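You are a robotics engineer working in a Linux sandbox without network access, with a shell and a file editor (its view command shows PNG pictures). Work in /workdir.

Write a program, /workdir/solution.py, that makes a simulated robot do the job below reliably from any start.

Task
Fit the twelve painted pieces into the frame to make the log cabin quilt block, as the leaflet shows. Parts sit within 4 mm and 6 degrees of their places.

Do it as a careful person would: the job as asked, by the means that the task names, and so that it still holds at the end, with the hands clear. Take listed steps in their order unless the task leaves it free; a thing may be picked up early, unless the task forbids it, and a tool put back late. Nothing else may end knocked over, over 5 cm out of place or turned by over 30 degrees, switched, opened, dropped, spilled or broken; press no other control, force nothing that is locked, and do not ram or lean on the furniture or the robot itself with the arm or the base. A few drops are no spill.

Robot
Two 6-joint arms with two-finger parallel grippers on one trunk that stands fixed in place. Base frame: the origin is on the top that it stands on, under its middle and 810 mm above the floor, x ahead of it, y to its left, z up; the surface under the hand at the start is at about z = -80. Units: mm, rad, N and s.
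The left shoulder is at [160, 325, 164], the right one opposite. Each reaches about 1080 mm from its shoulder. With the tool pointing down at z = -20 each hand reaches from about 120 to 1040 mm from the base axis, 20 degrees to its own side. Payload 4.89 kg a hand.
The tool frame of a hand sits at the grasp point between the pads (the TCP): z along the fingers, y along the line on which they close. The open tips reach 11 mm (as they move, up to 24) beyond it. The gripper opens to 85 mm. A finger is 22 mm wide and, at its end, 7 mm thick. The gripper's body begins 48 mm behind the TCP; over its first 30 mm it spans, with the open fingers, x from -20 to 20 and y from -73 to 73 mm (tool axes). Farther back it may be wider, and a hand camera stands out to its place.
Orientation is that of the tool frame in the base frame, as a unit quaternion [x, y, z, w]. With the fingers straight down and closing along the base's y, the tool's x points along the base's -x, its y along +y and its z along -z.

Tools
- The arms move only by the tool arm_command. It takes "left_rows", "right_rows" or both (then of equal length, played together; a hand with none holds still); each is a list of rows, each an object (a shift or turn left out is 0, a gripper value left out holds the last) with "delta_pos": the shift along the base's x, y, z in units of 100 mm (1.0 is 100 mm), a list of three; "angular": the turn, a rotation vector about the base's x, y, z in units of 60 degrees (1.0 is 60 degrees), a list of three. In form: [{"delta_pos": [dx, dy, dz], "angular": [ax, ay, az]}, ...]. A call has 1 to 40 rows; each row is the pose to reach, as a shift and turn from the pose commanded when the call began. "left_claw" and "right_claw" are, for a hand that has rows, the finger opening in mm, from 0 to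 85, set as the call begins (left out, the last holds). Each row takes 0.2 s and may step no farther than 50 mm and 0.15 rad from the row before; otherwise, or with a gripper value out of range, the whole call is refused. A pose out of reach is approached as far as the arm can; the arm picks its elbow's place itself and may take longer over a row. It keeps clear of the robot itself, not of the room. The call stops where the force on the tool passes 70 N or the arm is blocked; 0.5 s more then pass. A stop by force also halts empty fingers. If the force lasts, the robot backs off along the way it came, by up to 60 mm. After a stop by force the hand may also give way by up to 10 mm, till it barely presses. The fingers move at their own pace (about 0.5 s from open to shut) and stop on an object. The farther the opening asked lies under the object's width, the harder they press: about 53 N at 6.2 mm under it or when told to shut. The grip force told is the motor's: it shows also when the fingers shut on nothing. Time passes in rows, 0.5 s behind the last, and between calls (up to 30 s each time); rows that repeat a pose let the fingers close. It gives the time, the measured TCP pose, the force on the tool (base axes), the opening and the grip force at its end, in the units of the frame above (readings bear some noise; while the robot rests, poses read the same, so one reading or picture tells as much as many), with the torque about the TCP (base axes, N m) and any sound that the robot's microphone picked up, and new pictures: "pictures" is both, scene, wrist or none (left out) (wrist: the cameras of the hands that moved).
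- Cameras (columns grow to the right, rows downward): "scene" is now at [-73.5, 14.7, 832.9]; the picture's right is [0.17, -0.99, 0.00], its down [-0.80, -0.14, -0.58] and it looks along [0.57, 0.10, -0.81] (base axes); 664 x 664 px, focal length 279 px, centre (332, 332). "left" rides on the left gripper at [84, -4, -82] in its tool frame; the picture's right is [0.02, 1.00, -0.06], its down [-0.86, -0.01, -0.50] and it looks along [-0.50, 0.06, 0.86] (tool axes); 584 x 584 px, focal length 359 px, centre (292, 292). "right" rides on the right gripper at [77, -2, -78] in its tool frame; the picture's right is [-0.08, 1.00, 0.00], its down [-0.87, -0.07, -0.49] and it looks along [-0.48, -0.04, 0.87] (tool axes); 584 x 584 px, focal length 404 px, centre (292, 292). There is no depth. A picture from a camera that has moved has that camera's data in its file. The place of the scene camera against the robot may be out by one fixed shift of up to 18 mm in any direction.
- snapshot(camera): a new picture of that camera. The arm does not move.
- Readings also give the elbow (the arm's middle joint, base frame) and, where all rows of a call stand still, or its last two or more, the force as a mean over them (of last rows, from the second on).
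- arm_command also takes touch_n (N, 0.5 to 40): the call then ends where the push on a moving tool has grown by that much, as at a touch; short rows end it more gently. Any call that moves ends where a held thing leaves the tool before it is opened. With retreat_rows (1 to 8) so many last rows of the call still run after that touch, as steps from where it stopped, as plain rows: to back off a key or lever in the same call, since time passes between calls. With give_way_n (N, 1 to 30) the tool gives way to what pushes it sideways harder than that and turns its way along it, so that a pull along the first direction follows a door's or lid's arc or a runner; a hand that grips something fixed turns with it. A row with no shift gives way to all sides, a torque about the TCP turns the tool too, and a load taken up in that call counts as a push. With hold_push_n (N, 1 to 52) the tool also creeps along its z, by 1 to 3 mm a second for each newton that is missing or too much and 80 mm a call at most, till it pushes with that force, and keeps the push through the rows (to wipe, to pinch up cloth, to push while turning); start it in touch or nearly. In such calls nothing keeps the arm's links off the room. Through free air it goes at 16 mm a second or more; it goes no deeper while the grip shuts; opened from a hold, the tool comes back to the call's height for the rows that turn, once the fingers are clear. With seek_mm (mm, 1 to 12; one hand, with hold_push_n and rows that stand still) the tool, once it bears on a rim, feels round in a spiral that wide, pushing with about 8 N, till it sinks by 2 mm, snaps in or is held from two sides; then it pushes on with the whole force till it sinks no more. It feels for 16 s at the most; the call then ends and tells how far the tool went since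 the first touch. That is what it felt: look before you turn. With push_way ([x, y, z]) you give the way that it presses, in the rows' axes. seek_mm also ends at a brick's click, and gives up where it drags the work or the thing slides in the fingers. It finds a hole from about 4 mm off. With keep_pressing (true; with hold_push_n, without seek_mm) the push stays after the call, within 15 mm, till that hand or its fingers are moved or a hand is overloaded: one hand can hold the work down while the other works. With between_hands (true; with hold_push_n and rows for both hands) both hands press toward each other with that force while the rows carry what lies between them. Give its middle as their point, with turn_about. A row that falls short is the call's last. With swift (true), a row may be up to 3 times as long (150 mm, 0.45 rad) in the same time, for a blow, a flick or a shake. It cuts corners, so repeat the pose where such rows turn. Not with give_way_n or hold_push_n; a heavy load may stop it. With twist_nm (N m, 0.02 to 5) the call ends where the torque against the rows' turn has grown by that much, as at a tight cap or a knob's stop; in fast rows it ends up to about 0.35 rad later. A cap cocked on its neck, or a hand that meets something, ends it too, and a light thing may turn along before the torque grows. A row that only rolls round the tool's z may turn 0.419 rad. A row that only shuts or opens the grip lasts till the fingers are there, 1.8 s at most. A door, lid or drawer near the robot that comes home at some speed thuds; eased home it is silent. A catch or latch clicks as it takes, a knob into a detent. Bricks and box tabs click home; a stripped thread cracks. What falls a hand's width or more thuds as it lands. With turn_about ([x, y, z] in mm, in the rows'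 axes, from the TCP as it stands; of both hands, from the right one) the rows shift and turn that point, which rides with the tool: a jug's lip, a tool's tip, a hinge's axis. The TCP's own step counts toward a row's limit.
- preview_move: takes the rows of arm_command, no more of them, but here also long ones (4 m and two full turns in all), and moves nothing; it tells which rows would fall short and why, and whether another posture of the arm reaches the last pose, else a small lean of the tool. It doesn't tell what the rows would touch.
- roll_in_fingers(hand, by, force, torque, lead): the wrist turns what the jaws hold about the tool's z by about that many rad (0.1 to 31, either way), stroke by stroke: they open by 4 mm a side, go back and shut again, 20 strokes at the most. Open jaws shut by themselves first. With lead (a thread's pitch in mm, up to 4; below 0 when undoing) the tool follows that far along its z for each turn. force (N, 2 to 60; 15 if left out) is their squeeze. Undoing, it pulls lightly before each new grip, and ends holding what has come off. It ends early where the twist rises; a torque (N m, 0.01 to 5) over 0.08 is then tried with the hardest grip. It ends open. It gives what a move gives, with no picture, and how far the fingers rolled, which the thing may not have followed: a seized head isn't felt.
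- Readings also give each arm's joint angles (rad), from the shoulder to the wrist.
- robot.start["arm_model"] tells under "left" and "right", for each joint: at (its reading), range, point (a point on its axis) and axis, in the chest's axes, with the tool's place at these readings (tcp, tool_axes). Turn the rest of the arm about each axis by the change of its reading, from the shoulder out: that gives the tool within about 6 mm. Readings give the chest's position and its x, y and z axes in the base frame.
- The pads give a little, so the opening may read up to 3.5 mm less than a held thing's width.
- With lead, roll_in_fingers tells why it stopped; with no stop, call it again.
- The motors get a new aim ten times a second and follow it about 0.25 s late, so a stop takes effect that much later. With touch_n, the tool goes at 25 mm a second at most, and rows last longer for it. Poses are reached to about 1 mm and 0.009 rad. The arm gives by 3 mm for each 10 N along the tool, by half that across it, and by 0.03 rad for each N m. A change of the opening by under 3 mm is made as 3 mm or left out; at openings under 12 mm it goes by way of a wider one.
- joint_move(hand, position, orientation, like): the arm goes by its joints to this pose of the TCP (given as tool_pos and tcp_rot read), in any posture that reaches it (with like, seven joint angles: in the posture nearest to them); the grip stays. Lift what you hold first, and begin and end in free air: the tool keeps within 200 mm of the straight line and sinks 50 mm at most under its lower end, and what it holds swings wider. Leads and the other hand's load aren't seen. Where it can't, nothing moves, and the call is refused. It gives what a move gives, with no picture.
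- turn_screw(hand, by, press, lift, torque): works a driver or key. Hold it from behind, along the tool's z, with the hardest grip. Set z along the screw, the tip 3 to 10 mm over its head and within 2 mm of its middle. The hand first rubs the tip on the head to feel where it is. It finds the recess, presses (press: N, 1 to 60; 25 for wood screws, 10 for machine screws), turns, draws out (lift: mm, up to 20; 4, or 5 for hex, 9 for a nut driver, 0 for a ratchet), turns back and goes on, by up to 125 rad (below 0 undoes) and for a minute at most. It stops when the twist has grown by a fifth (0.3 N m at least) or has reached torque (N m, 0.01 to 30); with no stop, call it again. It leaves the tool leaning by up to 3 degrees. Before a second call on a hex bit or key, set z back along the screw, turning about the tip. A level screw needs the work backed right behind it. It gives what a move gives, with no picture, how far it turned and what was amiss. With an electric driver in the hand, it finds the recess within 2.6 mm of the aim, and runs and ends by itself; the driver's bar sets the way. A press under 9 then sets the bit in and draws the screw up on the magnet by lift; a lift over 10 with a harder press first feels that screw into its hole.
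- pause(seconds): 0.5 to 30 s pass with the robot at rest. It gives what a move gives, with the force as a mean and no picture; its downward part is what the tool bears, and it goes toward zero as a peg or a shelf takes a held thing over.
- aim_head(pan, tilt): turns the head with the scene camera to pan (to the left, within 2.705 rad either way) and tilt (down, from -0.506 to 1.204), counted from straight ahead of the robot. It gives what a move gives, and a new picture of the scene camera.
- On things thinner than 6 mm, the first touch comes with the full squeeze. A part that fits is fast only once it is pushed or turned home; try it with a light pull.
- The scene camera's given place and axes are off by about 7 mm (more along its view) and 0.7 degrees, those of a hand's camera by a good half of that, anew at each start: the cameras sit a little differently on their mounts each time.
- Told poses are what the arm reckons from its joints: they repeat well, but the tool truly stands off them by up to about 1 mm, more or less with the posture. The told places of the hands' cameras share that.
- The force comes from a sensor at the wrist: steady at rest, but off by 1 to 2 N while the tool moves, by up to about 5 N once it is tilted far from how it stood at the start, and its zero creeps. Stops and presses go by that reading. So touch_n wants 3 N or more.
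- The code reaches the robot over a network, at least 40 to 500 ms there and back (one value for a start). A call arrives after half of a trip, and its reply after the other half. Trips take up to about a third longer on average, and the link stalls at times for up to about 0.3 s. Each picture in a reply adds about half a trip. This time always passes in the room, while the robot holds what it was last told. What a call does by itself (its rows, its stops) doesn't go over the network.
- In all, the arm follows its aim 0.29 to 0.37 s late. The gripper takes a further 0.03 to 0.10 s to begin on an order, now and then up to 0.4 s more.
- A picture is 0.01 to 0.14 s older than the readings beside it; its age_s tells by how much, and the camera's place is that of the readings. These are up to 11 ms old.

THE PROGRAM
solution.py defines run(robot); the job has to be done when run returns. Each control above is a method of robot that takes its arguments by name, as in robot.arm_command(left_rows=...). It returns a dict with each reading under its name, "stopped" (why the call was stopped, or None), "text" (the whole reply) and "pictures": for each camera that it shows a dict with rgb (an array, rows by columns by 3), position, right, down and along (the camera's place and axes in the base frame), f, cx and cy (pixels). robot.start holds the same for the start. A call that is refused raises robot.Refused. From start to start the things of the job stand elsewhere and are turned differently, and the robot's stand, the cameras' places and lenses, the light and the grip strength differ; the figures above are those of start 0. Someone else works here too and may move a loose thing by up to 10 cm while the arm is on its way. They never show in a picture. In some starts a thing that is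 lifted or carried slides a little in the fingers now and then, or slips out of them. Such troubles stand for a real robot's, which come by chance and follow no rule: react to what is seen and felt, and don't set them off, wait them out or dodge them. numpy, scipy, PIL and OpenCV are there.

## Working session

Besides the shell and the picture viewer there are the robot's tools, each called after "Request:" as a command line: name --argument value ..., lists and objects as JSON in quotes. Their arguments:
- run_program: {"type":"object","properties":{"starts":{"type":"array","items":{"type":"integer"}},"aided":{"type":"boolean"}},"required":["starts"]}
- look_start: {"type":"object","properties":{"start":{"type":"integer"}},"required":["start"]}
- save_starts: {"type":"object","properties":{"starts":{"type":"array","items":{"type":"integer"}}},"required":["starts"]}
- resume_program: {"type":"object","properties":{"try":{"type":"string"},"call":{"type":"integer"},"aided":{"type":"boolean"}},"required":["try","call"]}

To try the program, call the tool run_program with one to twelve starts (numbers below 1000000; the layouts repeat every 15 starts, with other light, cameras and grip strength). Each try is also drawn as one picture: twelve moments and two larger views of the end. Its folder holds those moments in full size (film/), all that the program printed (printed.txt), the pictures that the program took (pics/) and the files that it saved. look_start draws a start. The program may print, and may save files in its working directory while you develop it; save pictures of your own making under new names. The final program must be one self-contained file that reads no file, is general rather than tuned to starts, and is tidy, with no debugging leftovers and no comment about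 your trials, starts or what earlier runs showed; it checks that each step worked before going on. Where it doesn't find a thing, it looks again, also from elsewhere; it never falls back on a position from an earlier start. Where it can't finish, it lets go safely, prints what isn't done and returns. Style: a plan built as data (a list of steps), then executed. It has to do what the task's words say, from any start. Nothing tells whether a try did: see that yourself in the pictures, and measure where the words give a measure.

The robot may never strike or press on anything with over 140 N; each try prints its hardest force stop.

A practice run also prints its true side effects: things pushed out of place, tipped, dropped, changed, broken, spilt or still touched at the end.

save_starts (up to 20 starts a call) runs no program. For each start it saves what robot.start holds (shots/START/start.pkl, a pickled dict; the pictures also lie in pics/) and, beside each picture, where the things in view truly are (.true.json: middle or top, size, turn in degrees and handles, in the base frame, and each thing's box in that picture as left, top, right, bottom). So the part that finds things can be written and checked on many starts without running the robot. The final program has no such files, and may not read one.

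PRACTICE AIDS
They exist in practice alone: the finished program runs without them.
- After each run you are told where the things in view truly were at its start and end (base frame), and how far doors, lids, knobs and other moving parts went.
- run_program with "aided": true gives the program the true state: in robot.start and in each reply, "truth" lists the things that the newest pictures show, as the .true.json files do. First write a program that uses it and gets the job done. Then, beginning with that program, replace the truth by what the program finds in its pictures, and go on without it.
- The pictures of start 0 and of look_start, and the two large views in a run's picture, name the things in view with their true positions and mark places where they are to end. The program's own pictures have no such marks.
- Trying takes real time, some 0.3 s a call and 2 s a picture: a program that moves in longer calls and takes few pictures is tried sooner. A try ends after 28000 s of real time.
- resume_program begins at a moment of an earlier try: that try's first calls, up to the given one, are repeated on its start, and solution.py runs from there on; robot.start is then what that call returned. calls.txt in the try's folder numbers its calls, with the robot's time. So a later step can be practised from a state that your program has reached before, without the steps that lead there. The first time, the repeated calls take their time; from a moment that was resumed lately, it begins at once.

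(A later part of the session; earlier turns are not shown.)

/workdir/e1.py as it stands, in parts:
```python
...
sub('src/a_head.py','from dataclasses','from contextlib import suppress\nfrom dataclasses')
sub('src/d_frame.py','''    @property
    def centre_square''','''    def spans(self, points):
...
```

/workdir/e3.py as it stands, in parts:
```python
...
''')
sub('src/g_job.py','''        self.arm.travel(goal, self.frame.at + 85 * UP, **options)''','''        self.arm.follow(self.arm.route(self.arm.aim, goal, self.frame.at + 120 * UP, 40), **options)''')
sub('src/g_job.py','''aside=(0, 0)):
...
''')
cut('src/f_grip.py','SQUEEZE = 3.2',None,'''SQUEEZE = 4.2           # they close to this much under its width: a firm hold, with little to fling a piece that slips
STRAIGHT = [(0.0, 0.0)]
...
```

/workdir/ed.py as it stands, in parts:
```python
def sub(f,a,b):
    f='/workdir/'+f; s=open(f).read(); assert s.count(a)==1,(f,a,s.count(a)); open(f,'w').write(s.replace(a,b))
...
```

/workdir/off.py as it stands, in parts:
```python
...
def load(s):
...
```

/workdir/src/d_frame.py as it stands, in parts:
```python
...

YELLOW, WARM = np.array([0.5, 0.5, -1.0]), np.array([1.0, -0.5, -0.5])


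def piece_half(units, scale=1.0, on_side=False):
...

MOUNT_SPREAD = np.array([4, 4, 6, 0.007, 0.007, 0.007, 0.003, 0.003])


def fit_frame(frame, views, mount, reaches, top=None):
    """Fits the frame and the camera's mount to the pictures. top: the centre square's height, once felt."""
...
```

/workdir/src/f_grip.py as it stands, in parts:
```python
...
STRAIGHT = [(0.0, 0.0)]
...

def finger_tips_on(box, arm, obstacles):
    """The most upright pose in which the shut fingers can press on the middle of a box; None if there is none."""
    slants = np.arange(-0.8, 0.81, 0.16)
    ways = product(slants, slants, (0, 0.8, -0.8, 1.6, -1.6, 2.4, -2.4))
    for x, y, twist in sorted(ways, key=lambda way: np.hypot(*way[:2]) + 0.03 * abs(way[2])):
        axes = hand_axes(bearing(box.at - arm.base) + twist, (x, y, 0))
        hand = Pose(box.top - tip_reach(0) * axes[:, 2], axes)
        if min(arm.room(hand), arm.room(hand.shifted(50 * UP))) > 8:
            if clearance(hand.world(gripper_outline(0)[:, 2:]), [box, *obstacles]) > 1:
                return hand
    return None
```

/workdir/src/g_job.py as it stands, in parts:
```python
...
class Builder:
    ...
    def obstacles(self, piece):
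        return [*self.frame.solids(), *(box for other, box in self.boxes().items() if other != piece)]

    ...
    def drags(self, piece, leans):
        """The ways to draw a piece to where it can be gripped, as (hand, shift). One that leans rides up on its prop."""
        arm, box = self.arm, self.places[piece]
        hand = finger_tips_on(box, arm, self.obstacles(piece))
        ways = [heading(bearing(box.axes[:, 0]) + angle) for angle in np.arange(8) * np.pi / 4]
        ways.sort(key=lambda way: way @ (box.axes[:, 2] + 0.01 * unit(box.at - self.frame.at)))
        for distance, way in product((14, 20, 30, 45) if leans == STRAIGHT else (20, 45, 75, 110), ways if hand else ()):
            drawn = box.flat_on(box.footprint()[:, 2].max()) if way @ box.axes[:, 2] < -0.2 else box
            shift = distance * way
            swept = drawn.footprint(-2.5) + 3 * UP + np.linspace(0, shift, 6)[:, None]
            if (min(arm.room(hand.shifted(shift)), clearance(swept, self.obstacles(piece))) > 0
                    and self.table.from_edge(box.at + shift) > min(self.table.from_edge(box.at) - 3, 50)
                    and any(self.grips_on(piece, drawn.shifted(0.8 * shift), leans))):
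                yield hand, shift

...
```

```bash
cd /workdir && cat src/e_things.py; cat dev_tail.py
```

```text
# ---------------------------------------------------------------- the table, the leaflet and the pieces

LEAFLET_SLOPE, LEAFLET_ASPECT = np.pi / 3, 0.72
LOOSE = [5, 5, 4, 0.08, 0.08, 0.1]          # how far a fit may shift and turn a box that lies anyhow,
FLAT = [3, 3, 0.1, 0.002, 0.002, 0.05]      # and one that can only have slid


def table_tint(frame, views):
    """The table's blueness and greenness, taken from around the frame."""
    square = np.array([heading(angle) for angle in np.arange(0, 2 * np.pi, 0.03)])
    square /= np.abs(square).max(1, keepdims=True)
    points = frame.point(np.vstack([square * (JIG_OUT + gap) for gap in (10, 30, 50)]) + TABLE_TOP * UP)
    return np.median(np.vstack([view.colour(points)[view.shows(points)] for view in views]) @ TINT, axis=0)


def bareness(views, tint, points):
    """For each point, the count of pictures that show bare table there, less those that show something else."""
    total = 0.0
    for view in views:
        off = np.linalg.norm(sample(view.tint, view.project(points)) - tint, axis=-1)
        total = total + view.shows(points) * np.clip((0.045 - off) / 0.015, -1, 1)
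    return total


class Table:
    """Where the table has room, as the first pictures show it. pieces: the boxes that lay on it then."""

    def __init__(self, frame, views, tint, pieces):
        self.views, self.tint, self.pieces = views, tint, pieces
        grid = level_grid(frame.at, 560, 8, frame.level(TABLE_TOP))
        labels, _ = ndimage.label(ndimage.binary_opening(bareness(views, tint, grid) > 0, iterations=2))
        around = labels[(np.abs(frame.local(grid)).max(-1) < 200) & (labels > 0)]
        self.edges = ConvexHull(grid[np.isin(labels, around)][:, :2]).equations

    def from_edge(self, point):
        return -(point[..., :2] @ self.edges[:, :2].T + self.edges[:, 2]).max(-1)

    def is_free(self, points):
        """Whether nothing but pieces was seen at these points."""
        free = bareness(self.views, self.tint, points) > 0
        for box in self.pieces:
            free |= box.distance(points) < 20
        return free.mean() > 0.97 and self.from_edge(points).min() > 15


def find_leaflet(frame, views, tint):
    """The leaning leaflet north of the frame, as a box that takes in its stand."""
    def card(distance, yaw):
        axes = frame.axes @ turn(yaw * UP) @ turn([LEAFLET_SLOPE, 0, 0])
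        return Pose(frame.world([0, distance, TABLE_TOP + 5]), axes)

    def profile(cards, xs, ys):
        points = np.array([[c.world([[x, y, 0] for y in ys]) for x in xs] for c in cards])
        return np.clip(bareness(views, tint, points), -1, 1).mean(-1)

    cards = [card(*place) for place in product(np.arange(140, 340, 4.0), np.arange(-0.4, 0.4, 0.02))]
    xs = np.arange(-120, 121, 30.0)
    lower_edge = (profile(cards, xs, [-9, -5, -2]) - profile(cards, xs, [2, 5, 9, 30])).mean(1)
    best = cards[lower_edge.argmax()]
    xs = np.arange(-400, 400, 2.0)
    paper = -np.cumsum(profile([best], xs, [5, 10, 20, 30, 45, 60])[0])
    length = xs[None] - xs[:, None]
    cover = (paper[None] - paper[:, None]) * (length > 360) * (length < 480)
    left, right = xs[list(np.unravel_index(cover.argmax(), cover.shape))]
    if lower_edge.max() < 1.0 or cover.max() < 120:
        raise Trouble("the leaflet doesn't show")
    half = np.array([1, LEAFLET_ASPECT, 0.5]) * (right - left) / 2
    return Box(best.world([(left + right) / 2, half[1], -half[2]]), best.axes, half)


def box_edges(box, view, others=()):
    """The points in view on a box's upper and lower edges, in its own axes, with their tangents and edge numbers."""
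    eye = view.camera().at
    points, tangents, numbers = [], [], []
    for number, (axis, sign, level) in enumerate(product((0, 1), (-1, 1), (1, -1))):
        if level > 0 or sign * box.local(eye)[axis] > box.half[axis]:
            count = int(np.sqrt(box.half[1 - axis]) * (2.2 if level > 0 else 1.1))
            row = np.full((count, 3), float(level))
            row[:, axis], row[:, 1 - axis] = sign, np.linspace(-1, 1, count) * (1 - 3.5 / box.half[1 - axis])
            points.append(row * (box.half - BEVEL))
            tangents += [np.cross(level * UP, sign * np.eye(3)[axis])] * count
            numbers += [number] * count
    points = np.vstack(points)
    shown = view.shows(box.world(points), others)
    return points[shown], np.array(tangents)[shown], np.array(numbers)[shown]


def fit_box(box, views, spread, reaches, others=()):
    """Fits a box to its edges. spread: how far it may shift along and turn about its own axes."""
    def moved(x):
        return box.carries(Box(x[:3], turn(x[3:]), box.half))

    def edges(x, view):
        trial = moved(x)
        points, tangents, _ = box_edges(trial, view, others)
        return points, trial.world(points), tangents @ trial.axes.T

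    x, _ = fit_edges(views, edges, lambda x, view, keys: view.project(moved(x).world(keys)), np.zeros(6), spread, reaches)
    return moved(x)


def support(box, view, others=()):
    """For a box's two ends and two flanks, the share of the outline that lies on an edge; NaN where it is hidden."""
    points, tangents, numbers = box_edges(box, view, others)
    if not len(points):
        return np.full(4, np.nan)
    pixels, normals, good = view.find_edges(box.world(points), tangents @ box.axes.T, 2.5)
    misses = [np.abs(((pixels - view.project(box.world(points * [1, 1, z]))) * normals).sum(1)) for z in (1, -1)]
    hits = good * np.clip(1.5 - np.minimum(misses[0], misses[1] + 0.6) / 1.2, 0, 1)
    weights = np.where(numbers % 2, 0.6, 1.0)
    counts = np.bincount(numbers // 2, weights, 4)
    return np.where(counts >= 3, np.bincount(numbers // 2, weights * hits, 4) / np.maximum(counts, 1), np.nan)


def paint_of(tints):
    """From tints against the table's: True for blue paint, False for light paint, None for anything else."""
    blueness, greenness = np.median(tints, axis=0)
    if np.percentile(tints[:, 0], 15) > 0.055 and greenness < -0.05:
        return True
    even = np.percentile(np.linalg.norm(tints - [blueness, greenness], axis=1), 85) < 0.035
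    if even and -0.2 < blueness < 0.05 and np.hypot(blueness, greenness) > 0.033 and -0.22 < greenness < 0.05:
        return False
    return None


def paint_on(box, view, tint):
    points = box.world(np.array(list(product(np.linspace(-0.75, 0.75, 12), (-0.5, 0, 0.5), [1]))) * box.half)
    points = points[view.shows(points)]
    return paint_of(sample(view.tint, view.project(points)) - tint) if len(points) > 3 else None


def patches(view, tint):
    """The outlines of the evenly coloured patches in a picture that may be paint."""
    def slope(image):
        return np.sqrt(sum(cv2.Sobel(image, -1, dx, 1 - dx) ** 2 for dx in (0, 1)).sum(-1))

    shading, hue = slope(cv2.GaussianBlur(view.log @ VIVID, (0, 0), 1.0)), slope(view.tint)
    masks = [shading < level * np.median(shading) for level in (3.5, 2, 6)] + [hue < 2.5 * np.median(hue)]
    masks.append(cv2.erode(view.tint[..., 0], np.ones((5, 5))) > tint[0] + 0.06)
    for mask in masks:
        _, labels, stats, _ = cv2.connectedComponentsWithStats(np.uint8(mask * view.past_gripper()), connectivity=4)
        for label in np.flatnonzero((stats[1:, 4] > 60) & (stats[1:, 4] < 60000)) + 1:
            left, top, width, height = stats[label, :4]
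            window = np.s_[top - 2:top + height + 2, left - 2:left + width + 2]
            patch = labels[window] == label
            if paint_of(view.tint[window][patch] - tint) is not None:
                patch = cv2.dilate(np.uint8(patch), cv2.getStructuringElement(cv2.MORPH_ELLIPSE, (5, 5)))
                yield cv2.findContours(patch, cv2.RETR_EXTERNAL, cv2.CHAIN_APPROX_SIMPLE)[0][0][:, 0] + [left - 2, top - 2]


def guess_boxes(view, outline, frame):
    """Boxes that a patch may be the top of, with or without the faces toward the camera."""
    eye = view.camera().at
    for foot, on_side in product((TABLE_TOP, -6, 1, 8, THICK), (False, True)):
        height = 2 * piece_half(1, frame.scale, on_side)[2]
        flat = np.float32(view.on_level(outline, frame.level(foot) + height)[:, :2])
        middle, size, angle = cv2.minAreaRect(flat)
        top = np.array([*middle, frame.level(foot) + height])
        if cv2.contourArea(flat) < 0.72 * np.prod(size) or not view.looks_down_on(top):
            return
        for quarter, units in product((0, 1), range(1, 8)):
            axes, half = turn(UP * np.radians(angle + 90 * quarter)), piece_half(units, frame.scale, on_side)
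            ray = (top - eye) @ axes
            spare, slack = np.roll(size, quarter) - 2 * half[:2], 3 + 0.03 * half[:2]
            if (spare > -slack).all() and (spare < height * np.abs(ray[:2] / ray[2]) + slack).all():
                yield units, Box(top + axes @ [*(np.sign(ray[:2]) * np.maximum(spare, 0) / 2), -half[2]], axes, half)


def match(piece, box, view, tint, others=()):
    """How well a picture shows this piece in this place, from 0 to 1; NaN if the place isn't wholly in view."""
    shares = support(box, view, others)
    return (0.7 * shares.mean() + 0.3 * shares.min()) * (paint_on(box, view, tint) == piece.blue)


def candidates(view, frame, tint, known):
    """The pieces that one picture seems to show besides the known boxes, as (match, piece, box)."""
    kinds = {(piece.units, piece.blue): piece for piece in PIECES}
    found, known = [], list(known)
    for outline in patches(view, tint):
        behind = view.on_level(outline.mean(0), frame.level(TABLE_TOP))
        if np.abs(frame.local(behind)).max() > 520:
            continue
        for units, box in guess_boxes(view, outline, frame):
            if any(other.hides(view.camera().at, box.at) for other in known):
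                continue
            on_table = box.at[2] - box.half[2] < frame.level(TABLE_TOP + 1)
            box = fit_box(box, [view], [4, 4, 2, 0.01, 0.01, 0.1] if on_table else LOOSE, [4, 2.5, 1.5])
            piece = kinds.get((units, paint_on(box, view, tint)))
            merit = match(piece, box, view, tint) if piece else 0.0
            if merit > 0.65:
                found.append((merit, piece, box))
            if merit > 0.95 and on_table:
                known.append(replace(box, half=box.half + 30 * UP))
    return found


def leaning_boxes(piece, view, outline, frame):
    """Boxes at any tilt for a piece, if a patch is one of its long faces."""
    hull = cv2.convexHull(np.float32(outline))
    if len(hull) < 4:
        return
    corners = (cv2.approxPolyN(hull, 4).reshape(4, 2) - view.centre) / view.focal
    for seen, on_side in product((corners, np.roll(corners, 1, axis=0)), (False, True)):
        half = piece_half(piece.units, frame.scale, on_side)
        face = np.array([[-1, -1, 0], [-1, 1, 0], [1, 1, 0], [1, -1, 0]]) * half
        _, *answers = cv2.solvePnPGeneric(face, seen, np.eye(3), None, flags=cv2.SOLVEPNP_IPPE)
        for vector, at, error in zip(*answers):
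            if error * view.focal < 1.5:
                top = view.camera().carries(Box(at.ravel(), turn(vector), half))
                box = top.shifted(-half[2] * top.axes[:, 2])
                if TABLE_TOP - 6 < frame.local(box.corners())[:, 2].min() < 1.5 * THICK and box.tilt < 1.0:
                    yield upright(box)


def propped_boxes(piece, view, outline, frame):
    """Boxes for a piece that lies partly on the block, if a side of a patch is its lower end."""
    half = piece_half(piece.units, frame.scale)
    corners = cv2.approxPolyDP(np.float32(outline), 2.5, True)[:, 0]
    for foot, rise in product((TABLE_TOP, 0, RIM_TOP, THICK), (0, 7, 14, 21, 28)):
        pitch = np.arcsin(min(rise / half[0] / 2, 0.7))
        points = view.on_level(corners, frame.level(foot + THICK * np.cos(pitch)))
        for a, b in zip(points, np.roll(points, 1, axis=0)):
            if abs(np.linalg.norm(b - a) - 2 * half[1]) < 2.5 and foot + rise < 30 and frame.spans(a) == (foot >= 0):
                axes = turn(UP * (bearing(b - a) - np.pi / 2)) @ turn([0, -pitch, 0])
                box = Box((a + b) / 2 + axes @ (half * [1, 0, -1]), axes, half)
                if frame.spans(box.corners()):
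                    yield box


def upright(box):
    """The same box with its z axis through the face that is turned up most."""
    if box.axes[2, 2] >= abs(box.axes[2, 1]):
        return box
    return replace(box, half=box.half[[0, 2, 1]]).turned([-np.sign(box.axes[2, 1]) * np.pi / 2, 0, 0])


def overlap(box, other):
    spine = box.world(np.linspace(-1, 1, 15)[:, None] * [box.half[0] - 6, 0, 0])
    return other.distance(spine).min() < 3


def weigh(guesses, views, frame, tint, others):
    """Fits guessed (piece, box) to all the pictures. Gives (merit, piece, box, count of pictures that agree)."""
    tried, weighed = [], []
    for piece, box in guesses:
        alike = [b for p, b in tried if p == piece and b.half[2] == box.half[2]]
        if any(np.abs(b.distance(box.corners())).max() < 2 for b in alike):
            continue
        facing = [view for view in views if view.looks_down_on(box.top) and view.shows(box.corners()).any()]
        showing = [view for view in facing if paint_on(box, view, tint) == piece.blue]
        fitted = fit_box(box, showing, LOOSE, [6, 4, 2.5, 1.5], others)
        tried += [(piece, box), (piece, fitted)]
        matches = np.array([match(piece, fitted, view, tint, others) for view in facing])
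        aloft = abs(fitted.corners()[:, 2].min() - frame.level(TABLE_TOP)) > 5
        resting = at_rest(fitted, frame)
        merit = np.nansum(np.maximum(matches - 0.6, -0.25)) - 0.05 * aloft - 0.1 * (resting is fitted)
        weighed.append((merit, piece, resting, (matches > 0.65).sum()))
    return weighed


def find_pieces(views, frame, tint, leaflet, expected, seated, wanted=None):
    """The loose pieces in these pictures, as {piece: (box, count of pictures that agree)}.

    expected: where pieces were last seen. seated: those that are in their slots. wanted: a piece to look harder for.
    """
    others = [leaflet, *seated.values(), *frame.solids()[:5]]
    guesses = [guess for view in views for guess in candidates(view, frame, tint, [leaflet, *seated.values()])]
    guesses = [(piece, box) for _, piece, box in sorted(guesses, key=lambda guess: -guess[0]) if piece not in seated]
    weighed = weigh([*expected.items(), *guesses], views, frame, tint, others)
    if wanted and not any(piece == wanted and merit > 0.55 for merit, piece, *_ in weighed):
        guesses = [(wanted, box) for view in views for outline in patches(view, tint)
                   for guess in (leaning_boxes, propped_boxes) for box in guess(wanted, view, outline, frame)
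                   if paint_on(box, view, tint) == wanted.blue]
        weighed += weigh(guesses, views, frame, tint, others)
    found = {}
    for merit, piece, box, agreeing in sorted(weighed, key=lambda entry: -entry[0]):
        taken = [*others[1:], *(other for other, _ in found.values())]
        if merit > 0.1 and piece not in found and not any(overlap(box, other) for other in taken):
            found[piece] = box, agreeing
    return found


def follow_piece(piece, box, views, tint, others):
    """Where pictures show a piece that lay in the block, or None. The seam at one of its ends may not show."""
    box = fit_box(box, views, FLAT, [5, 3, 2, 1.5], others)
    shares = np.nan_to_num(np.fmax.reduce([support(box, view, others) for view in views]), nan=0.61)
    repainted = any(paint_on(box, view, tint) == (not piece.blue) for view in views)
    return box if shares[:2].max() > 0.6 and shares[2:].mean() > 0.6 and not repainted else None


def at_rest(box, frame):
    """The box laid exactly flat, if it is seen lying about flat on the table, in the frame or on the block."""
    inside = np.abs(frame.local(box.at)[:2]).max() < RIM_IN * frame.scale
    level = box.half[0] * abs(box.axes[2, 0]) < 1.5 and box.tilt < 0.13
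    for foot in (0, THICK) if inside else (TABLE_TOP,):
        flat = box.flat_on(frame.level(foot))
        if level and abs(box.at[2] - flat.at[2]) < (1.8 if inside else 3):
            return flat
    return box


def misfit(box, slot):
    """How far a box is shifted along a slot's axes, and the angle by which it is turned or tilted against it."""
    seen = slot.sees(box)
    period = np.pi if box.half[0] > 1.5 * box.half[1] else np.pi / 2
    return seen.at, np.hypot(wrap(bearing(seen.axes[:, 0]), period), seen.tilt)


def is_seated(box, slot):
    (along, out, up), angle = misfit(box, slot)
    level = box.half[2] < box.half[1] and abs(up) < 1 and box.tilt < 0.01
    return level and abs(along) < 2.5 and -2.8 < out < 2.2 and np.hypot(along, out) < 3.1 and angle < 0.05


def is_near(box, slot):
    """Whether a piece lies so that pushes can bring it home. One that leans sideways on the rim would jam."""
    shift, angle = misfit(box, slot)
    low = slot.local(box.corners())[:, 2].max() < slot.half[2] + 11 and abs(box.axes[2, 1]) < 0.16
    return box.half[2] < box.half[1] and low and (np.abs(shift) < [10, 11, 6]).all() and angle < 0.35


def held_piece(box, view):
    """Where the hand camera shows a piece that is gripped across and may have slid between the pads."""
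    def merit(fit):
        return np.nan_to_num(support(fit, view)[:2], nan=0.7).sum() - 0.2 * min(np.linalg.norm(fit.at - box.at), 3)

    quarter = UP * np.pi / 2 * (abs(box.axes[:, 0] @ view.tool.axes[:, 0]) < 0.5)
    box = box.turned(quarter)
    starts = [box.shifted(box.axes @ [along, 0, down]) for along, down in product((0, -4, 4, -8, 8), (0, -1, -2, -3))]
    best = max((fit_box(start, [view], [1, 1, 0.2, 0.001, 0.001, 0.01], [8, 5, 3, 2]) for start in starts), key=merit)
    DEBUG('held', support(best, view))
    return best.turned(-quarter)


INJECT = 0.0
RESUME = None
class _Log:
    def __init__(s, robot):
        s._r = robot; s.log = [('start', {}, robot.start)]; s.start = robot.start; s.Refused = robot.Refused
    def __getattr__(s, n):
        f = getattr(s._r, n)
        def g(**k):
            r = f(**k); keep = dict(r)
            keep['pictures'] = {c: {**{a: b for a, b in p.items() if a != 'rgb'}, 'png': cv2.imencode('.png', p['rgb'])[1]} for c, p in r['pictures'].items()}
            s.log.append((n, k, keep)); return r
        return g
_run = run
_B = []
_init = Builder.__init__
def _init2(s, r): _init(s, r); _B.append(s)
Builder.__init__ = _init2
_play = Arm.play
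_rng = np.random.default_rng()
def _play2(s, poses, claw=None, picture=False, **o):
    if INJECT and s.load is not None and picture and len(poses) > 3 and _rng.random() < INJECT:
        n = max(1, len(poses) - int(_rng.integers(0, 9)))
        _play(s, poses[:n])
        DEBUG('== test drop', _B[0].held.name, _B[0].frame.local(s.pose.at))
        return _play(s, poses[n:n + 3] or poses[-1:], claw=s.reading('width') + 6, picture=picture, **o)
    return _play(s, poses, claw, picture, **o)
Arm.play = _play2
_inspect = Builder.inspect
_S = {}
def _state(b):
    t = lambda x: (x.at, x.axes, x.half)
    return dict(frame=(b.frame.at, b.frame.axes, b.frame.scale), mount=b.arm.mount, tint=b.tint, side=b.arm.side, leaflet=t(b.arm.leaflet),
                seated={PIECES.index(p): t(x) for p, x in b.seated.items()}, places={PIECES.index(p): t(x) for p, x in b.places.items()})
def _inspect2(b, piece, *a):
    _S[len(b.robot.log)] = dict(_state(b), piece=piece and PIECES.index(piece))
    n = _inspect(b, piece, *a)
    if n < 2 and piece: DEBUG('  inspect', piece.name, n, b.frame.local(a[0]), a[1])
    return n
Builder.inspect = _inspect2
def run(robot):
    import pickle, builtins, time, traceback
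    r = _Log(robot)
    dbg = open('debug.txt', 'w')
    def both(*a):
        builtins.print(f'[{len(r.log)-1}]', *(str(x)[:110] for x in a)); DEBUG('**', *(str(x)[:160] for x in a))
    globals()['print'] = both
    globals()['DEBUG'] = lambda *a: builtins.print(f'[{len(r.log)-1}]', *(round(x, 3) if isinstance(x, float) else x for x in a), file=dbg, flush=True)
    np.set_printoptions(precision=2, suppress=True, linewidth=170)
    if RESUME:
        d = '/workdir/runs/' + RESUME[0]; H = pickle.load(open(d + '/state.pkl', 'rb'))['history']; st = H[min(k for k in H if k > RESUME[1])]
        log = pickle.load(open(d + '/log.pkl', 'rb')); side = st['side']
        def restore(b):
            b.arm = b.arms[side == 'right']; b.arm.mount = st['mount']; b.arm.leaflet = Box(*st['leaflet']); b.frame = Frame(*st['frame']); b.tint = st['tint']
            b.seated = {PIECES[i]: Box(*x) for i, x in st['seated'].items()}; b.places = {PIECES[i]: Box(*x) for i, x in st['places'].items()}
            vs = [View(dict(q['pictures'][side], rgb=cv2.imdecode(q['pictures'][side]['png'], 1)), b.arm.mount, Pose(np.array(q[side + '_tool_pos']), Rotation.from_quat(q[side + '_tcp_rot']).as_matrix()), q[side + '_width']) for n, k, q in log[1:20] if side in q['pictures']][1:8]
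            b.table = Table(b.frame, vs, b.tint, [Box(*x) for x in H[min(H)]['places'].values()])
        r.start = {**log[0][2], **r.start}
        PLAN[:4] = [('restore', restore)]
    try:
        _run(r)
    except Exception:
        DEBUG('**', traceback.format_exc()); raise
    finally:
        b = _B[0]
        truth = r.snapshot(camera='scene').get('truth') or []
        pickle.dump(r.log, open('log.pkl', 'wb'))
        if b.arm and b.arm.leaflet:
            pickle.dump(dict(_state(b), history=_S), open('state.pkl', 'wb'))
            errs = []
            for p in PIECES:
                slot = b.frame.slot(p)
                ts = [t for t in truth if t['name'].startswith('painted') and round(t['size'][0] / b.frame.scale / 24) == p.units]
                t = min(ts, key=lambda t: np.linalg.norm(slot.at - t['centre']), default=None)
                if t: errs.append((np.linalg.norm(slot.at - t['centre']), abs(np.degrees(wrap(np.radians(t['yaw']) - bearing(slot.axes[:, 0]), np.pi / 2))), t['tilt']))
            if errs: DEBUG('** RESULT', len(errs), 'mm', np.array(errs)[:, 0].round(1), 'deg', np.array(errs)[:, 1].max().round(1), 'tilts', sorted(set(e[2] for e in errs)), 'cpu', round(time.process_time()), 't', r.log[-2][2]['time_s'])
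```

```bash
cd /workdir && cat syn.py; cat ed.py; cat dbg.sh; ls runs
```

```text
"""planner test on random layouts, kinematics only: python3 syn.py FROM TO"""
import off
from off import *
import multiprocessing as mp, time, io, contextlib
cv2.setNumThreads(1)
L=pickle.load(open('layouts.pkl','rb'))
START={s:pickle.load(open(f'shots/{s}/start.pkl','rb')) for s in L}
def layout(seed):
    g=np.random.default_rng(seed); s=int(g.choice([*range(15),0,1,14])); l=L[s]
    f=Frame(*l['frame']); f=replace(f.shifted(np.r_[g.uniform(-25,25,2),0]).turned(UP*g.uniform(-.06,.06)),scale=g.uniform(.925,1.07))
    lf=Box(*l['leaflet']); axes=f.axes@turn(UP*g.uniform(-.26,.26))@turn([LEAFLET_SLOPE,0,0])
    lf=Box(Pose(f.world([g.uniform(-80,127),g.uniform(205,262),-8]),axes).world([0,lf.half[1],-lf.half[2]]),axes,lf.half)
    foot=Box(lf.world([0,-lf.half[1],lf.half[2]]),f.axes@turn(UP*bearing(f.sees(lf).axes[:,0])),np.array([lf.half[0],120,50])); foot=foot.shifted(120*foot.axes[:,1])
    P={}; south=g.uniform(170,215)
    for p in PIECES:
        while True:
            h=piece_half(p.units,f.scale,g.random()<.03)
            b=Box(np.r_[f.world([g.uniform(-365,365),g.uniform(-190,YMAX),0])[:2],f.level(TABLE_TOP)+h[2]],turn(UP*g.uniform(0,7)),h)
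            pts=b.footprint()+3*UP
            if 315<np.linalg.norm((b.at-l['base'])[:2])<1065 and clearance(pts,[foot,*P.values(),*f.solids()])>GAP and f.local(pts)[:,1].min()>-south+8 and np.linalg.norm(b.at-f.at)<400: break
        P[p]=b
    return s,l['side'],f,lf,P,south
GAP=12; YMAX=float(os.environ.get('YMAX',300))
def one(seed,verbose=False):
    s,side,f,lf,P,south=layout(seed)
    class Rb: start=START[s]; Refused=KeyError
    b=Builder(Rb); arm=b.arm=b.arms[side=='right']; arm.leaflet=lf; b.frame=f; b.places=dict(P); arm.reply=dict(Rb.start)
    arm.aim=Pose(f.at+90*UP,hand_axes(bearing(f.at-arm.base)))
    N=Counter()
    def play(s,poses,claw=None,picture=False,**o):
        if claw is not None: s.reply[side+'_width']=claw; s.reply[side+'_finger_force']=30
        low=min(s.room(p) for p in poses)
        if low<0: N['NEG %s %.2f'%('<'.join(sys._getframe(i).f_code.co_name for i in (2,3,4)),low)]+=1
        ps=[s.aim,*poses]
        if max(np.linalg.norm(a.at-c.at) for a,c in zip(ps,ps[1:]))>50 or max(np.linalg.norm(turn_vector(a.axes.T@c.axes)) for a,c in zip(ps,ps[1:]))>.15: N['REFUSED']+=1
        s.aim=poses[-1]; s.reply[side+'_tool_pos']=s.aim.at; s.reply[side+'_tcp_rot']=Rotation.from_matrix(s.aim.axes).as_quat()
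        if 'hold_push_n' in o: N['drag']+=1
        return not ('touch_n' in o and s.reply[side+'_width']==0)
    Arm.play=play; Arm.view=lambda s:None
    off.fit_box=off.held_piece=off.follow_frame=lambda x,*a:x; off.paint_on=lambda *a:None; off.support=lambda *a:np.ones(4); Builder.note_block=lambda *a:None
    def find(views,frame,tint,leaflet,expected,seated,wanted=None):
        return {p:(x if frame.spans(x.at) else x.flat_on(frame.level(TABLE_TOP)),2) for p,x in expected.items()}
    off.find_pieces=find
    class T:
        def from_edge(s,p): l=f.local(p); return np.minimum(l[...,1]+south,450-np.abs(l[...,0]))
        def is_free(s,p): return s.from_edge(p).min()>15 and (f.local(p)[:,1]<200).all()
    b.table=T()
    t=time.time(); out=io.StringIO(); res='ok'
    with contextlib.redirect_stdout(out):
        for p in PIECES:
            for k in range(5):
                try:
                    if b.held: b.put_back()
                    elif p not in b.seated: b.advance(p)
                except Trouble as e: print(p.name,e,f.local(P[p].at).round(),round(np.linalg.norm((P[p].at-arm.base)[:2])),round(lf.distance(P[p].corners()).min()),'side'*int(P[p].half[2]>P[p].half[1])); b.skew=wrap(b.skew+.5,1.5)
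                except Impossible as e: print(e); break
            if p not in b.seated:
                res='FAIL'
                if verbose: return b,p
                b.places.pop(p,None); b.seated[p]=f.slot(p); b.held=arm.load=None
    return seed,s,res,round(time.time()-t),dict(N),dict(Counter(out.getvalue().splitlines()))
if __name__=='__main__':
    with mp.Pool(2) as Pl:
        n=0
        for r in Pl.imap(one,range(int(sys.argv[1]),int(sys.argv[2]))):
            n+=r[2]=='FAIL'
            if r[4] or r[5] or r[3]>40: print(*r,flush=True)
        print('failed',n)
def sub(f,a,b):
    f='/workdir/'+f; s=open(f).read(); assert s.count(a)==1,(f,a,s.count(a)); open(f,'w').write(s.replace(a,b))
def cut(f,a,b,new):
    """replace from a up to (not including) b; b None = to the end"""
    f='/workdir/'+f; s=open(f).read(); assert s.count(a)==1,(f,a,s.count(a)); i=s.index(a); j=len(s) if b is None else s.index(b,i+1); open(f,'w').write(s[:i]+new+s[j:])
#!/bin/bash
# dbg.sh RUN from to
grep -v "frame moved\|held\| in \[\| load \[" /workdir/runs/$1/debug.txt | awk -F'[][]' -v a=${2:-0} -v b=${3:-9999} '$2>=a && $2<=b || !/^\[/' | sed 's/array//; s/np.float64//; s/  */ /g; s/light blue/lb/g; s/ strip//g; s/ 0.0 \[\]$//' | cut -c1-140
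002_start1
003_start10
005_start5
006_start5
007_start5
008_start0
008_start6
009_start16
009_start17
009_start18
009_start19
009_start20
009_start22
009_start23
009_start24
009_start25
009_start26
009_start27
009_start28
010_start29
011_start28
012_start28
013_start20
013_start28
014_start15
014_start21
014_start22
014_start24
014_start27
014_start28
015_start15
015_start24
015_start28
016_start15
016_start24
016_start28
017_start16
017_start17
017_start18
017_start19
017_start23
017_start25
017_start26
017_start29
018_start18
019_start30
019_start31
019_start35
019_start36
019_start37
019_start39
019_start41
019_start42
019_start44
```

```bash
cd /workdir && grep -n "def drags" -A22 solution.py | head -50; cp -r src src_v4
```

```text
1362:    def drags(self, piece, leans):
1363-        """The ways to draw a piece to where it can be gripped, as (hand, shift). One that leans rides up on its prop."""
1364-        arm, box = self.arm, self.places[piece]
1365-        outward = heading(bearing(box.at - arm.base))
1366-        turns = [hand_axes(bearing(outward) + twist, np.cross(lean * outward, UP))
1367-                 for lean, twist in product(sorted({abs(pitch) for pitch, _ in leans}), (0, 0.8, -0.8, 1.6, -1.6))]
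1368-        hands = (Pose(box.top - tip_reach(0) * axes[:, 2], axes) for axes in turns)
1369-        hand = next((hand for hand in hands if min(arm.room(hand), arm.room(hand.shifted(50 * UP))) > 8), None)
1370-        ways = [heading(bearing(box.axes[:, 0]) + angle) for angle in np.arange(8) * np.pi / 4]
1371-        ways.sort(key=lambda way: way @ box.axes[:, 2])
1372-        for distance, way in product((14, 20, 30, 45), ways if hand else ()):
1373-            drawn = box.flat_on(box.footprint()[:, 2].max()) if way @ box.axes[:, 2] < -0.2 else box
1374-            shift = distance * way
1375-            swept = drawn.footprint(-2.5) + 3 * UP + np.linspace(0, shift, 6)[:, None]
1376-            if (min(arm.room(hand.shifted(shift)), clearance(swept, self.obstacles(piece))) > 0
1377-                    and self.table.from_edge(box.at + shift) > min(self.table.from_edge(box.at) - 3, 50)
1378-                    and any(self.grips_on(piece, drawn.shifted(0.8 * shift), leans))):
1379-                yield hand, shift
1380-
1381-    def drag(self, piece, leans):
1382-        """Tries to draw a piece that is hemmed in into the open, with the finger tips pressed on its top."""
1383-        arm = self.arm
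1384-        drags = list(islice(self.drags(piece, leans), 1 + self.tried["drag", piece]))
```

```bash
cd /workdir && python3 - <<'E'
from ed import *
sub('src/f_grip.py','''def finger_tips_on(box, arm, obstacles):
    """The most upright pose in which the shut fingers can press on the middle of a box; None if there is none."""
    slants = np.arange(-0.8, 0.81, 0.16)
''','''def finger_tips_on(box, arm, obstacles, leans):
    """The most upright pose in which the shut fingers can press on the middle of a box; None if there is none."""
    slants = [0.0] if leans == STRAIGHT else np.arange(-0.8, 0.81, 0.16)
''')
sub('src/g_job.py','hand = finger_tips_on(box, arm, self.obstacles(piece))','hand = finger_tips_on(box, arm, self.obstacles(piece), leans)')
sub('src/d_frame.py','''MOUNT_SPREAD = np.array([4, 4, 6, 0.007, 0.007, 0.007, 0.003, 0.003])


''','')
sub('src/d_frame.py','''np.array([1.0, -0.5, -0.5])
''','''np.array([1.0, -0.5, -0.5])
MOUNT_SPREAD = np.array([4, 4, 6, 0.007, 0.007, 0.007, 0.003, 0.003])      # how far a camera may sit off its given place
''')
E
./mk.sh; python3 -c "
import pickle
s=pickle.load(open('shots/0/start.pkl','rb')); print(s['arm_model']['right']['range'])"; (YMAX=200 timeout 550 python3 syn.py 0 30)
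```

```text
1655 solution.py
[[-2.96706, 2.96706], [-1.65806, 1.95477], [0.0, 0.0], [0.03491, 2.86234], [-1.15192, 4.76475], [-2.96706, 2.96706], [-3.05433, 3.05433]]
1 8 ok 6 {'drag': 1} {}
9 7 ok 9 {'NEG follow<travel<pick -1.00': 1, 'drag': 1} {}
11 2 ok 2 {'NEG move<release<set_down -1.00': 1} {}
14 2 ok 2 {'NEG follow<travel<pick -1.00': 1} {}
16 9 ok 10 {'drag': 1} {}
21 5 ok 8 {'drag': 1, 'NEG follow<travel<pick -1.00': 1} {}
failed 0
```

Request:
run_program --starts '[32,33,34,38,40,43]' --aided true

```text
start 32: the program ran to its end; ended at 1132 s after 380 calls; force stops 0; side effects: none; picture: runs/020_start32/film.png
truly, at the start (base frame, mm): painted square middle [709.0, -387.0, -68.0], turned -25.0 degrees; painted strip middle [382.0, -383.0, -68.0], turned 140.0 degrees; painted strip middle [939.0, -332.0, -68.0], turned 132.0 degrees; painted strip middle [403.0, -206.0, -68.0], turned -163.0 degrees; painted strip middle [841.0, -81.0, -68.0], turned -18.0 degrees; painted strip middle [1034.0, -372.0, -68.0], turned -115.0 degrees; painted strip middle [428.0, -81.0, -68.0], turned 32.0 degrees; painted strip middle [888.0, -265.0, -68.0], turned -175.0 degrees; painted strip middle [1044.0, -69.0, -68.0], turned -1.0 degrees; painted strip middle [389.0, -148.0, -68.0], turned -178.0 degrees; painted strip middle [486.0, -337.0, -68.0], turned 72.0 degrees; painted strip middle [978.0, -178.0, -68.0], turned 168.0 degrees; block leaflet middle [603.0, -559.0, 57.0], turned -167.0 degrees; block frame middle [667.0, -231.0, -59.0], turned -178.0 degrees
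truly, at the end (base frame, mm): painted square middle [641.0, -218.0, -54.0], turned 2.0 degrees; painted strip middle [652.0, -193.0, -54.0], turned -178.0 degrees; painted strip middle [691.0, -204.0, -54.0], turned 92.0 degrees; painted strip middle [666.0, -243.0, -54.0], turned -178.0 degrees; painted strip middle [615.0, -220.0, -54.0], turned -88.0 degrees; painted strip middle [651.0, -168.0, -54.0], turned -178.0 degrees; painted strip middle [716.0, -204.0, -54.0], turned 92.0 degrees; painted strip middle [667.0, -269.0, -54.0], turned -178.0 degrees; painted strip middle [589.0, -222.0, -54.0], turned 92.0 degrees; painted strip middle [649.0, -143.0, -54.0], turned -178.0 degrees; painted strip middle [741.0, -202.0, -54.0], turned 92.0 degrees; painted strip middle [938.0, -200.0, -68.0], turned 169.0 degrees; block frame middle [666.0, -231.0, -59.0], turned -178.0 degrees; block leaflet middle [603.0, -559.0, 57.0], turned -167.0 degrees
[39] Fitting the white strip: it slipped out of the fingers.
[90] Fitting the short cream strip: it isn't where it was.
[127] Fitting the long cream strip: it slipped out of the fingers.
[250] Fitting the long navy strip: it isn't where it was.
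[261] Fitting the long navy strip: it slipped out of the fingers.
[379] Stopped: the long navy strip is nowhere to be seen. Not done: fit the long navy strip, check the whole block,

start 33: the program ran to its end; ended at 940 s after 298 calls; force stops 0; side effects: none; picture: runs/020_start33/film.png
truly, at the start (base frame, mm): painted square middle [603.0, -252.0, -66.0], turned 87.0 degrees; painted strip middle [543.0, -401.0, -66.0], turned -164.0 degrees; painted strip middle [902.0, -192.0, -66.0], turned -112.0 degrees; painted strip middle [526.0, -253.0, -66.0], turned 178.0 degrees; painted strip middle [969.0, -284.0, -66.0], turned 167.0 degrees; painted strip middle [966.0, -449.0, -66.0], turned -55.0 degrees; painted strip middle [538.0, -117.0, -66.0], turned -12.0 degrees; painted strip middle [1019.0, -352.0, -66.0], turned 174.0 degrees; painted strip middle [846.0, -95.0, -66.0], turned 11.0 degrees; painted strip middle [454.0, -209.0, -66.0], turned 4.0 degrees; painted strip middle [553.0, -329.0, -66.0], turned -151.0 degrees; painted strip middle [1025.0, -177.0, -66.0], turned 153.0 degrees; block leaflet middle [675.0, -580.0, 61.0], turned -169.0 degrees; block frame middle [749.0, -267.0, -58.0], turned -179.0 degrees
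truly, at the end (base frame, mm): painted square middle [726.0, -254.0, -54.0], turned 91.0 degrees; painted strip middle [737.0, -232.0, -54.0], turned -179.0 degrees; painted strip middle [770.0, -242.0, -54.0], turned -89.0 degrees; painted strip middle [748.0, -276.0, -54.0], turned -179.0 degrees; painted strip middle [703.0, -254.0, -54.0], turned -89.0 degrees; painted strip middle [736.0, -209.0, -54.0], turned 0.0 degrees; painted strip middle [792.0, -242.0, -54.0], turned -89.0 degrees; painted strip middle [748.0, -298.0, -54.0], turned -179.0 degrees; painted strip middle [681.0, -254.0, -54.0], turned -89.0 degrees; painted strip middle [736.0, -186.0, -54.0], turned 1.0 degrees; painted strip middle [814.0, -241.0, -54.0], turned -89.0 degrees; painted strip middle [749.0, -320.0, -54.0], turned 1.0 degrees; block frame middle [748.0, -266.0, -58.0], turned -179.0 degrees; block leaflet middle [675.0, -580.0, 61.0], turned -169.0 degrees
[85] Fitting the short cream strip: it slipped out of the fingers.
[94] Fitting the short cream strip: it slipped out of the fingers.
[165] Fitting the long blue strip: it slipped out of the fingers.
[215] Fitting the long grey strip: it slipped out of the fingers.
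[297] The block is complete.

start 34: the program ran to its end; ended at 712 s after 216 calls; force stops 0; side effects: none; picture: runs/020_start34/film.png
truly, at the start (base frame, mm): painted square middle [578.0, -357.0, -65.0], turned 25.0 degrees; painted strip middle [441.0, -390.0, -65.0], turned -148.0 degrees; painted strip middle [899.0, -176.0, -65.0], turned 93.0 degrees; painted strip middle [687.0, -123.0, -65.0], turned 22.0 degrees; painted strip middle [1053.0, -189.0, -65.0], turned 173.0 degrees; painted strip middle [977.0, -346.0, -65.0], turned -3.0 degrees; painted strip middle [448.0, -131.0, -65.0], turned -5.0 degrees; painted strip middle [983.0, -399.0, -65.0], turned 163.0 degrees; painted strip middle [878.0, -290.0, -65.0], turned -105.0 degrees; painted strip middle [493.0, -231.0, -65.0], turned -148.0 degrees; painted strip middle [363.0, -300.0, -65.0], turned -80.0 degrees; painted strip middle [1005.0, -267.0, -65.0], turned -174.0 degrees; block frame middle [735.0, -295.0, -56.0], turned 177.0 degrees; block leaflet middle [801.0, -588.0, 70.0], turned -170.0 degrees
truly, at the end (base frame, mm): painted square middle [712.0, -281.0, -52.0], turned -3.0 degrees; painted strip middle [724.0, -258.0, -52.0], turned 177.0 degrees; painted strip middle [759.0, -272.0, -52.0], turned 87.0 degrees; painted strip middle [733.0, -305.0, -52.0], turned -3.0 degrees; painted strip middle [688.0, -279.0, -52.0], turned -93.0 degrees; painted strip middle [725.0, -234.0, -52.0], turned -3.0 degrees; painted strip middle [782.0, -272.0, -52.0], turned -93.0 degrees; painted strip middle [732.0, -328.0, -52.0], turned 177.0 degrees; painted strip middle [664.0, -277.0, -52.0], turned -93.0 degrees; painted strip middle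 [726.0, -210.0, -52.0], turned 177.0 degrees; painted strip middle [806.0, -273.0, -52.0], turned -93.0 degrees; painted strip middle [731.0, -352.0, -52.0], turned 177.0 degrees; block frame middle [734.0, -295.0, -56.0], turned 177.0 degrees; block leaflet middle [801.0, -588.0, 70.0], turned -170.0 degrees
[215] The block is complete.

start 38: the program ran to its end; ended at 739 s after 244 calls; force stops 0; side effects: none; picture: runs/020_start38/film.png
truly, at the start (base frame, mm): painted square middle [605.0, -273.0, -67.0], turned 23.0 degrees; painted strip middle [569.0, -515.0, -67.0], turned -33.0 degrees; painted strip middle [906.0, -193.0, -67.0], turned -161.0 degrees; painted strip middle [389.0, -344.0, -67.0], turned -94.0 degrees; painted strip middle [935.0, -569.0, -67.0], turned -57.0 degrees; painted strip middle [1067.0, -285.0, -67.0], turned 4.0 degrees; painted strip middle [743.0, -182.0, -67.0], turned 154.0 degrees; painted strip middle [976.0, -473.0, -67.0], turned 175.0 degrees; painted strip middle [972.0, -234.0, -67.0], turned 100.0 degrees; painted strip middle [542.0, -202.0, -67.0], turned -160.0 degrees; painted strip middle [548.0, -400.0, -67.0], turned -173.0 degrees; painted strip middle [1051.0, -364.0, -67.0], turned 177.0 degrees; block leaflet middle [646.0, -673.0, 54.0], turned -176.0 degrees; block frame middle [773.0, -363.0, -59.0], turned 178.0 degrees
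truly, at the end (base frame, mm): painted square middle [750.0, -349.0, -54.0], turned -2.0 degrees; painted strip middle [762.0, -326.0, -54.0], turned -2.0 degrees; painted strip middle [796.0, -339.0, -54.0], turned -92.0 degrees; painted strip middle [772.0, -373.0, -54.0], turned 178.0 degrees; painted strip middle [726.0, -348.0, -54.0], turned -92.0 degrees; painted strip middle [762.0, -302.0, -54.0], turned -2.0 degrees; painted strip middle [820.0, -339.0, -54.0], turned 88.0 degrees; painted strip middle [771.0, -396.0, -54.0], turned 178.0 degrees; painted strip middle [702.0, -347.0, -54.0], turned 88.0 degrees; painted strip middle [763.0, -278.0, -54.0], turned 178.0 degrees; painted strip middle [843.0, -339.0, -54.0], turned -92.0 degrees; painted strip middle [771.0, -420.0, -54.0], turned 178.0 degrees; block frame middle [773.0, -362.0, -59.0], turned 178.0 degrees; block leaflet middle [646.0, -673.0, 54.0], turned -176.0 degrees
[243] The block is complete.

start 40: the program ran to its end; ended at 662 s after 230 calls; force stops 0; side effects: none; picture: runs/020_start40/film.png
truly, at the start (base frame, mm): painted square middle [626.0, -52.0, -67.0], turned -140.0 degrees; painted strip middle [600.0, -403.0, -67.0], turned 144.0 degrees; painted strip middle [685.0, -65.0, -67.0], turned -171.0 degrees; painted strip middle [550.0, -102.0, -67.0], turned 172.0 degrees; painted strip middle [829.0, -71.0, -67.0], turned 72.0 degrees; painted strip middle [988.0, -254.0, -67.0], turned 25.0 degrees; painted strip middle [437.0, -239.0, -67.0], turned 25.0 degrees; painted strip middle [986.0, -382.0, -67.0], turned 167.0 degrees; painted strip middle [983.0, -128.0, -67.0], turned -162.0 degrees; painted strip middle [434.0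, -140.0, -67.0], turned -149.0 degrees; painted strip middle [551.0, -220.0, -67.0], turned -90.0 degrees; painted strip middle [819.0, -391.0, -67.0], turned -169.0 degrees; block leaflet middle [736.0, -557.0, 59.0], turned 179.0 degrees; block frame middle [740.0, -232.0, -59.0], turned 179.0 degrees
truly, at the end (base frame, mm): painted square middle [717.0, -219.0, -55.0], turned 179.0 degrees; painted strip middle [729.0, -197.0, -55.0], turned 179.0 degrees; painted strip middle [762.0, -208.0, -55.0], turned 89.0 degrees; painted strip middle [739.0, -241.0, -55.0], turned 179.0 degrees; painted strip middle [695.0, -218.0, -55.0], turned 89.0 degrees; painted strip middle [728.0, -174.0, -55.0], turned -2.0 degrees; painted strip middle [783.0, -208.0, -55.0], turned 89.0 degrees; painted strip middle [738.0, -263.0, -55.0], turned 179.0 degrees; painted strip middle [672.0, -217.0, -55.0], turned -91.0 degrees; painted strip middle [729.0, -151.0, -55.0], turned 179.0 degrees; painted strip middle [806.0, -208.0, -55.0], turned -91.0 degrees; painted strip middle [738.0, -285.0, -55.0], turned 179.0 degrees; block frame middle [739.0, -231.0, -59.0], turned 179.0 degrees; block leaflet middle [736.0, -557.0, 59.0], turned 179.0 degrees
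[64] Fitting the long light blue strip: it isn't where it was.
[207] Fitting the long navy strip: it slipped out of the fingers.
[229] The block is complete.

start 43: the program ran to its end; ended at 681 s after 235 calls; force stops 0; side effects: none; picture: runs/020_start43/film.png
truly, at the start (base frame, mm): painted square middle [459.0, -250.0, -66.0], turned 147.0 degrees; painted strip middle [667.0, -408.0, -66.0], turned 88.0 degrees; painted strip middle [664.0, -78.0, -66.0], turned 61.0 degrees; painted strip middle [329.0, -90.0, -66.0], turned -11.0 degrees; painted strip middle [895.0, -428.0, -66.0], turned 166.0 degrees; painted strip middle [793.0, -325.0, -66.0], turned 178.0 degrees; painted strip middle [422.0, -117.0, -66.0], turned -116.0 degrees; painted strip middle [776.0, -389.0, -66.0], turned 177.0 degrees; painted strip middle [830.0, -99.0, -66.0], turned 18.0 degrees; painted strip middle [300.0, -166.0, -66.0], turned 172.0 degrees; painted strip middle [375.0, -370.0, -66.0], turned -169.0 degrees; painted strip middle [845.0, -206.0, -66.0], turned -180.0 degrees; block leaflet middle [533.0, -552.0, 67.0], turned 180.0 degrees; block frame middle [617.0, -238.0, -58.0], turned 179.0 degrees
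truly, at the end (base frame, mm): painted square middle [593.0, -224.0, -53.0], turned 178.0 degrees; painted strip middle [605.0, -201.0, -53.0], turned 178.0 degrees; painted strip middle [640.0, -214.0, -53.0], turned 88.0 degrees; painted strip middle [615.0, -248.0, -53.0], turned -2.0 degrees; painted strip middle [569.0, -223.0, -53.0], turned -92.0 degrees; painted strip middle [605.0, -178.0, -53.0], turned 178.0 degrees; painted strip middle [663.0, -214.0, -53.0], turned -92.0 degrees; painted strip middle [614.0, -271.0, -53.0], turned 178.0 degrees; painted strip middle [545.0, -222.0, -53.0], turned 88.0 degrees; painted strip middle [606.0, -154.0, -53.0], turned 178.0 degrees; painted strip middle [686.0, -214.0, -53.0], turned -92.0 degrees; painted strip middle [614.0, -294.0, -53.0], turned 178.0 degrees; block frame middle [616.0, -237.0, -58.0], turned 179.0 degrees; block leaflet middle [533.0, -552.0, 67.0], turned 180.0 degrees
[131] Fitting the short blue strip: it slipped out of the fingers.
[169] Fitting the short grey strip: it slipped out of the fingers.
[234] The block is complete.
```

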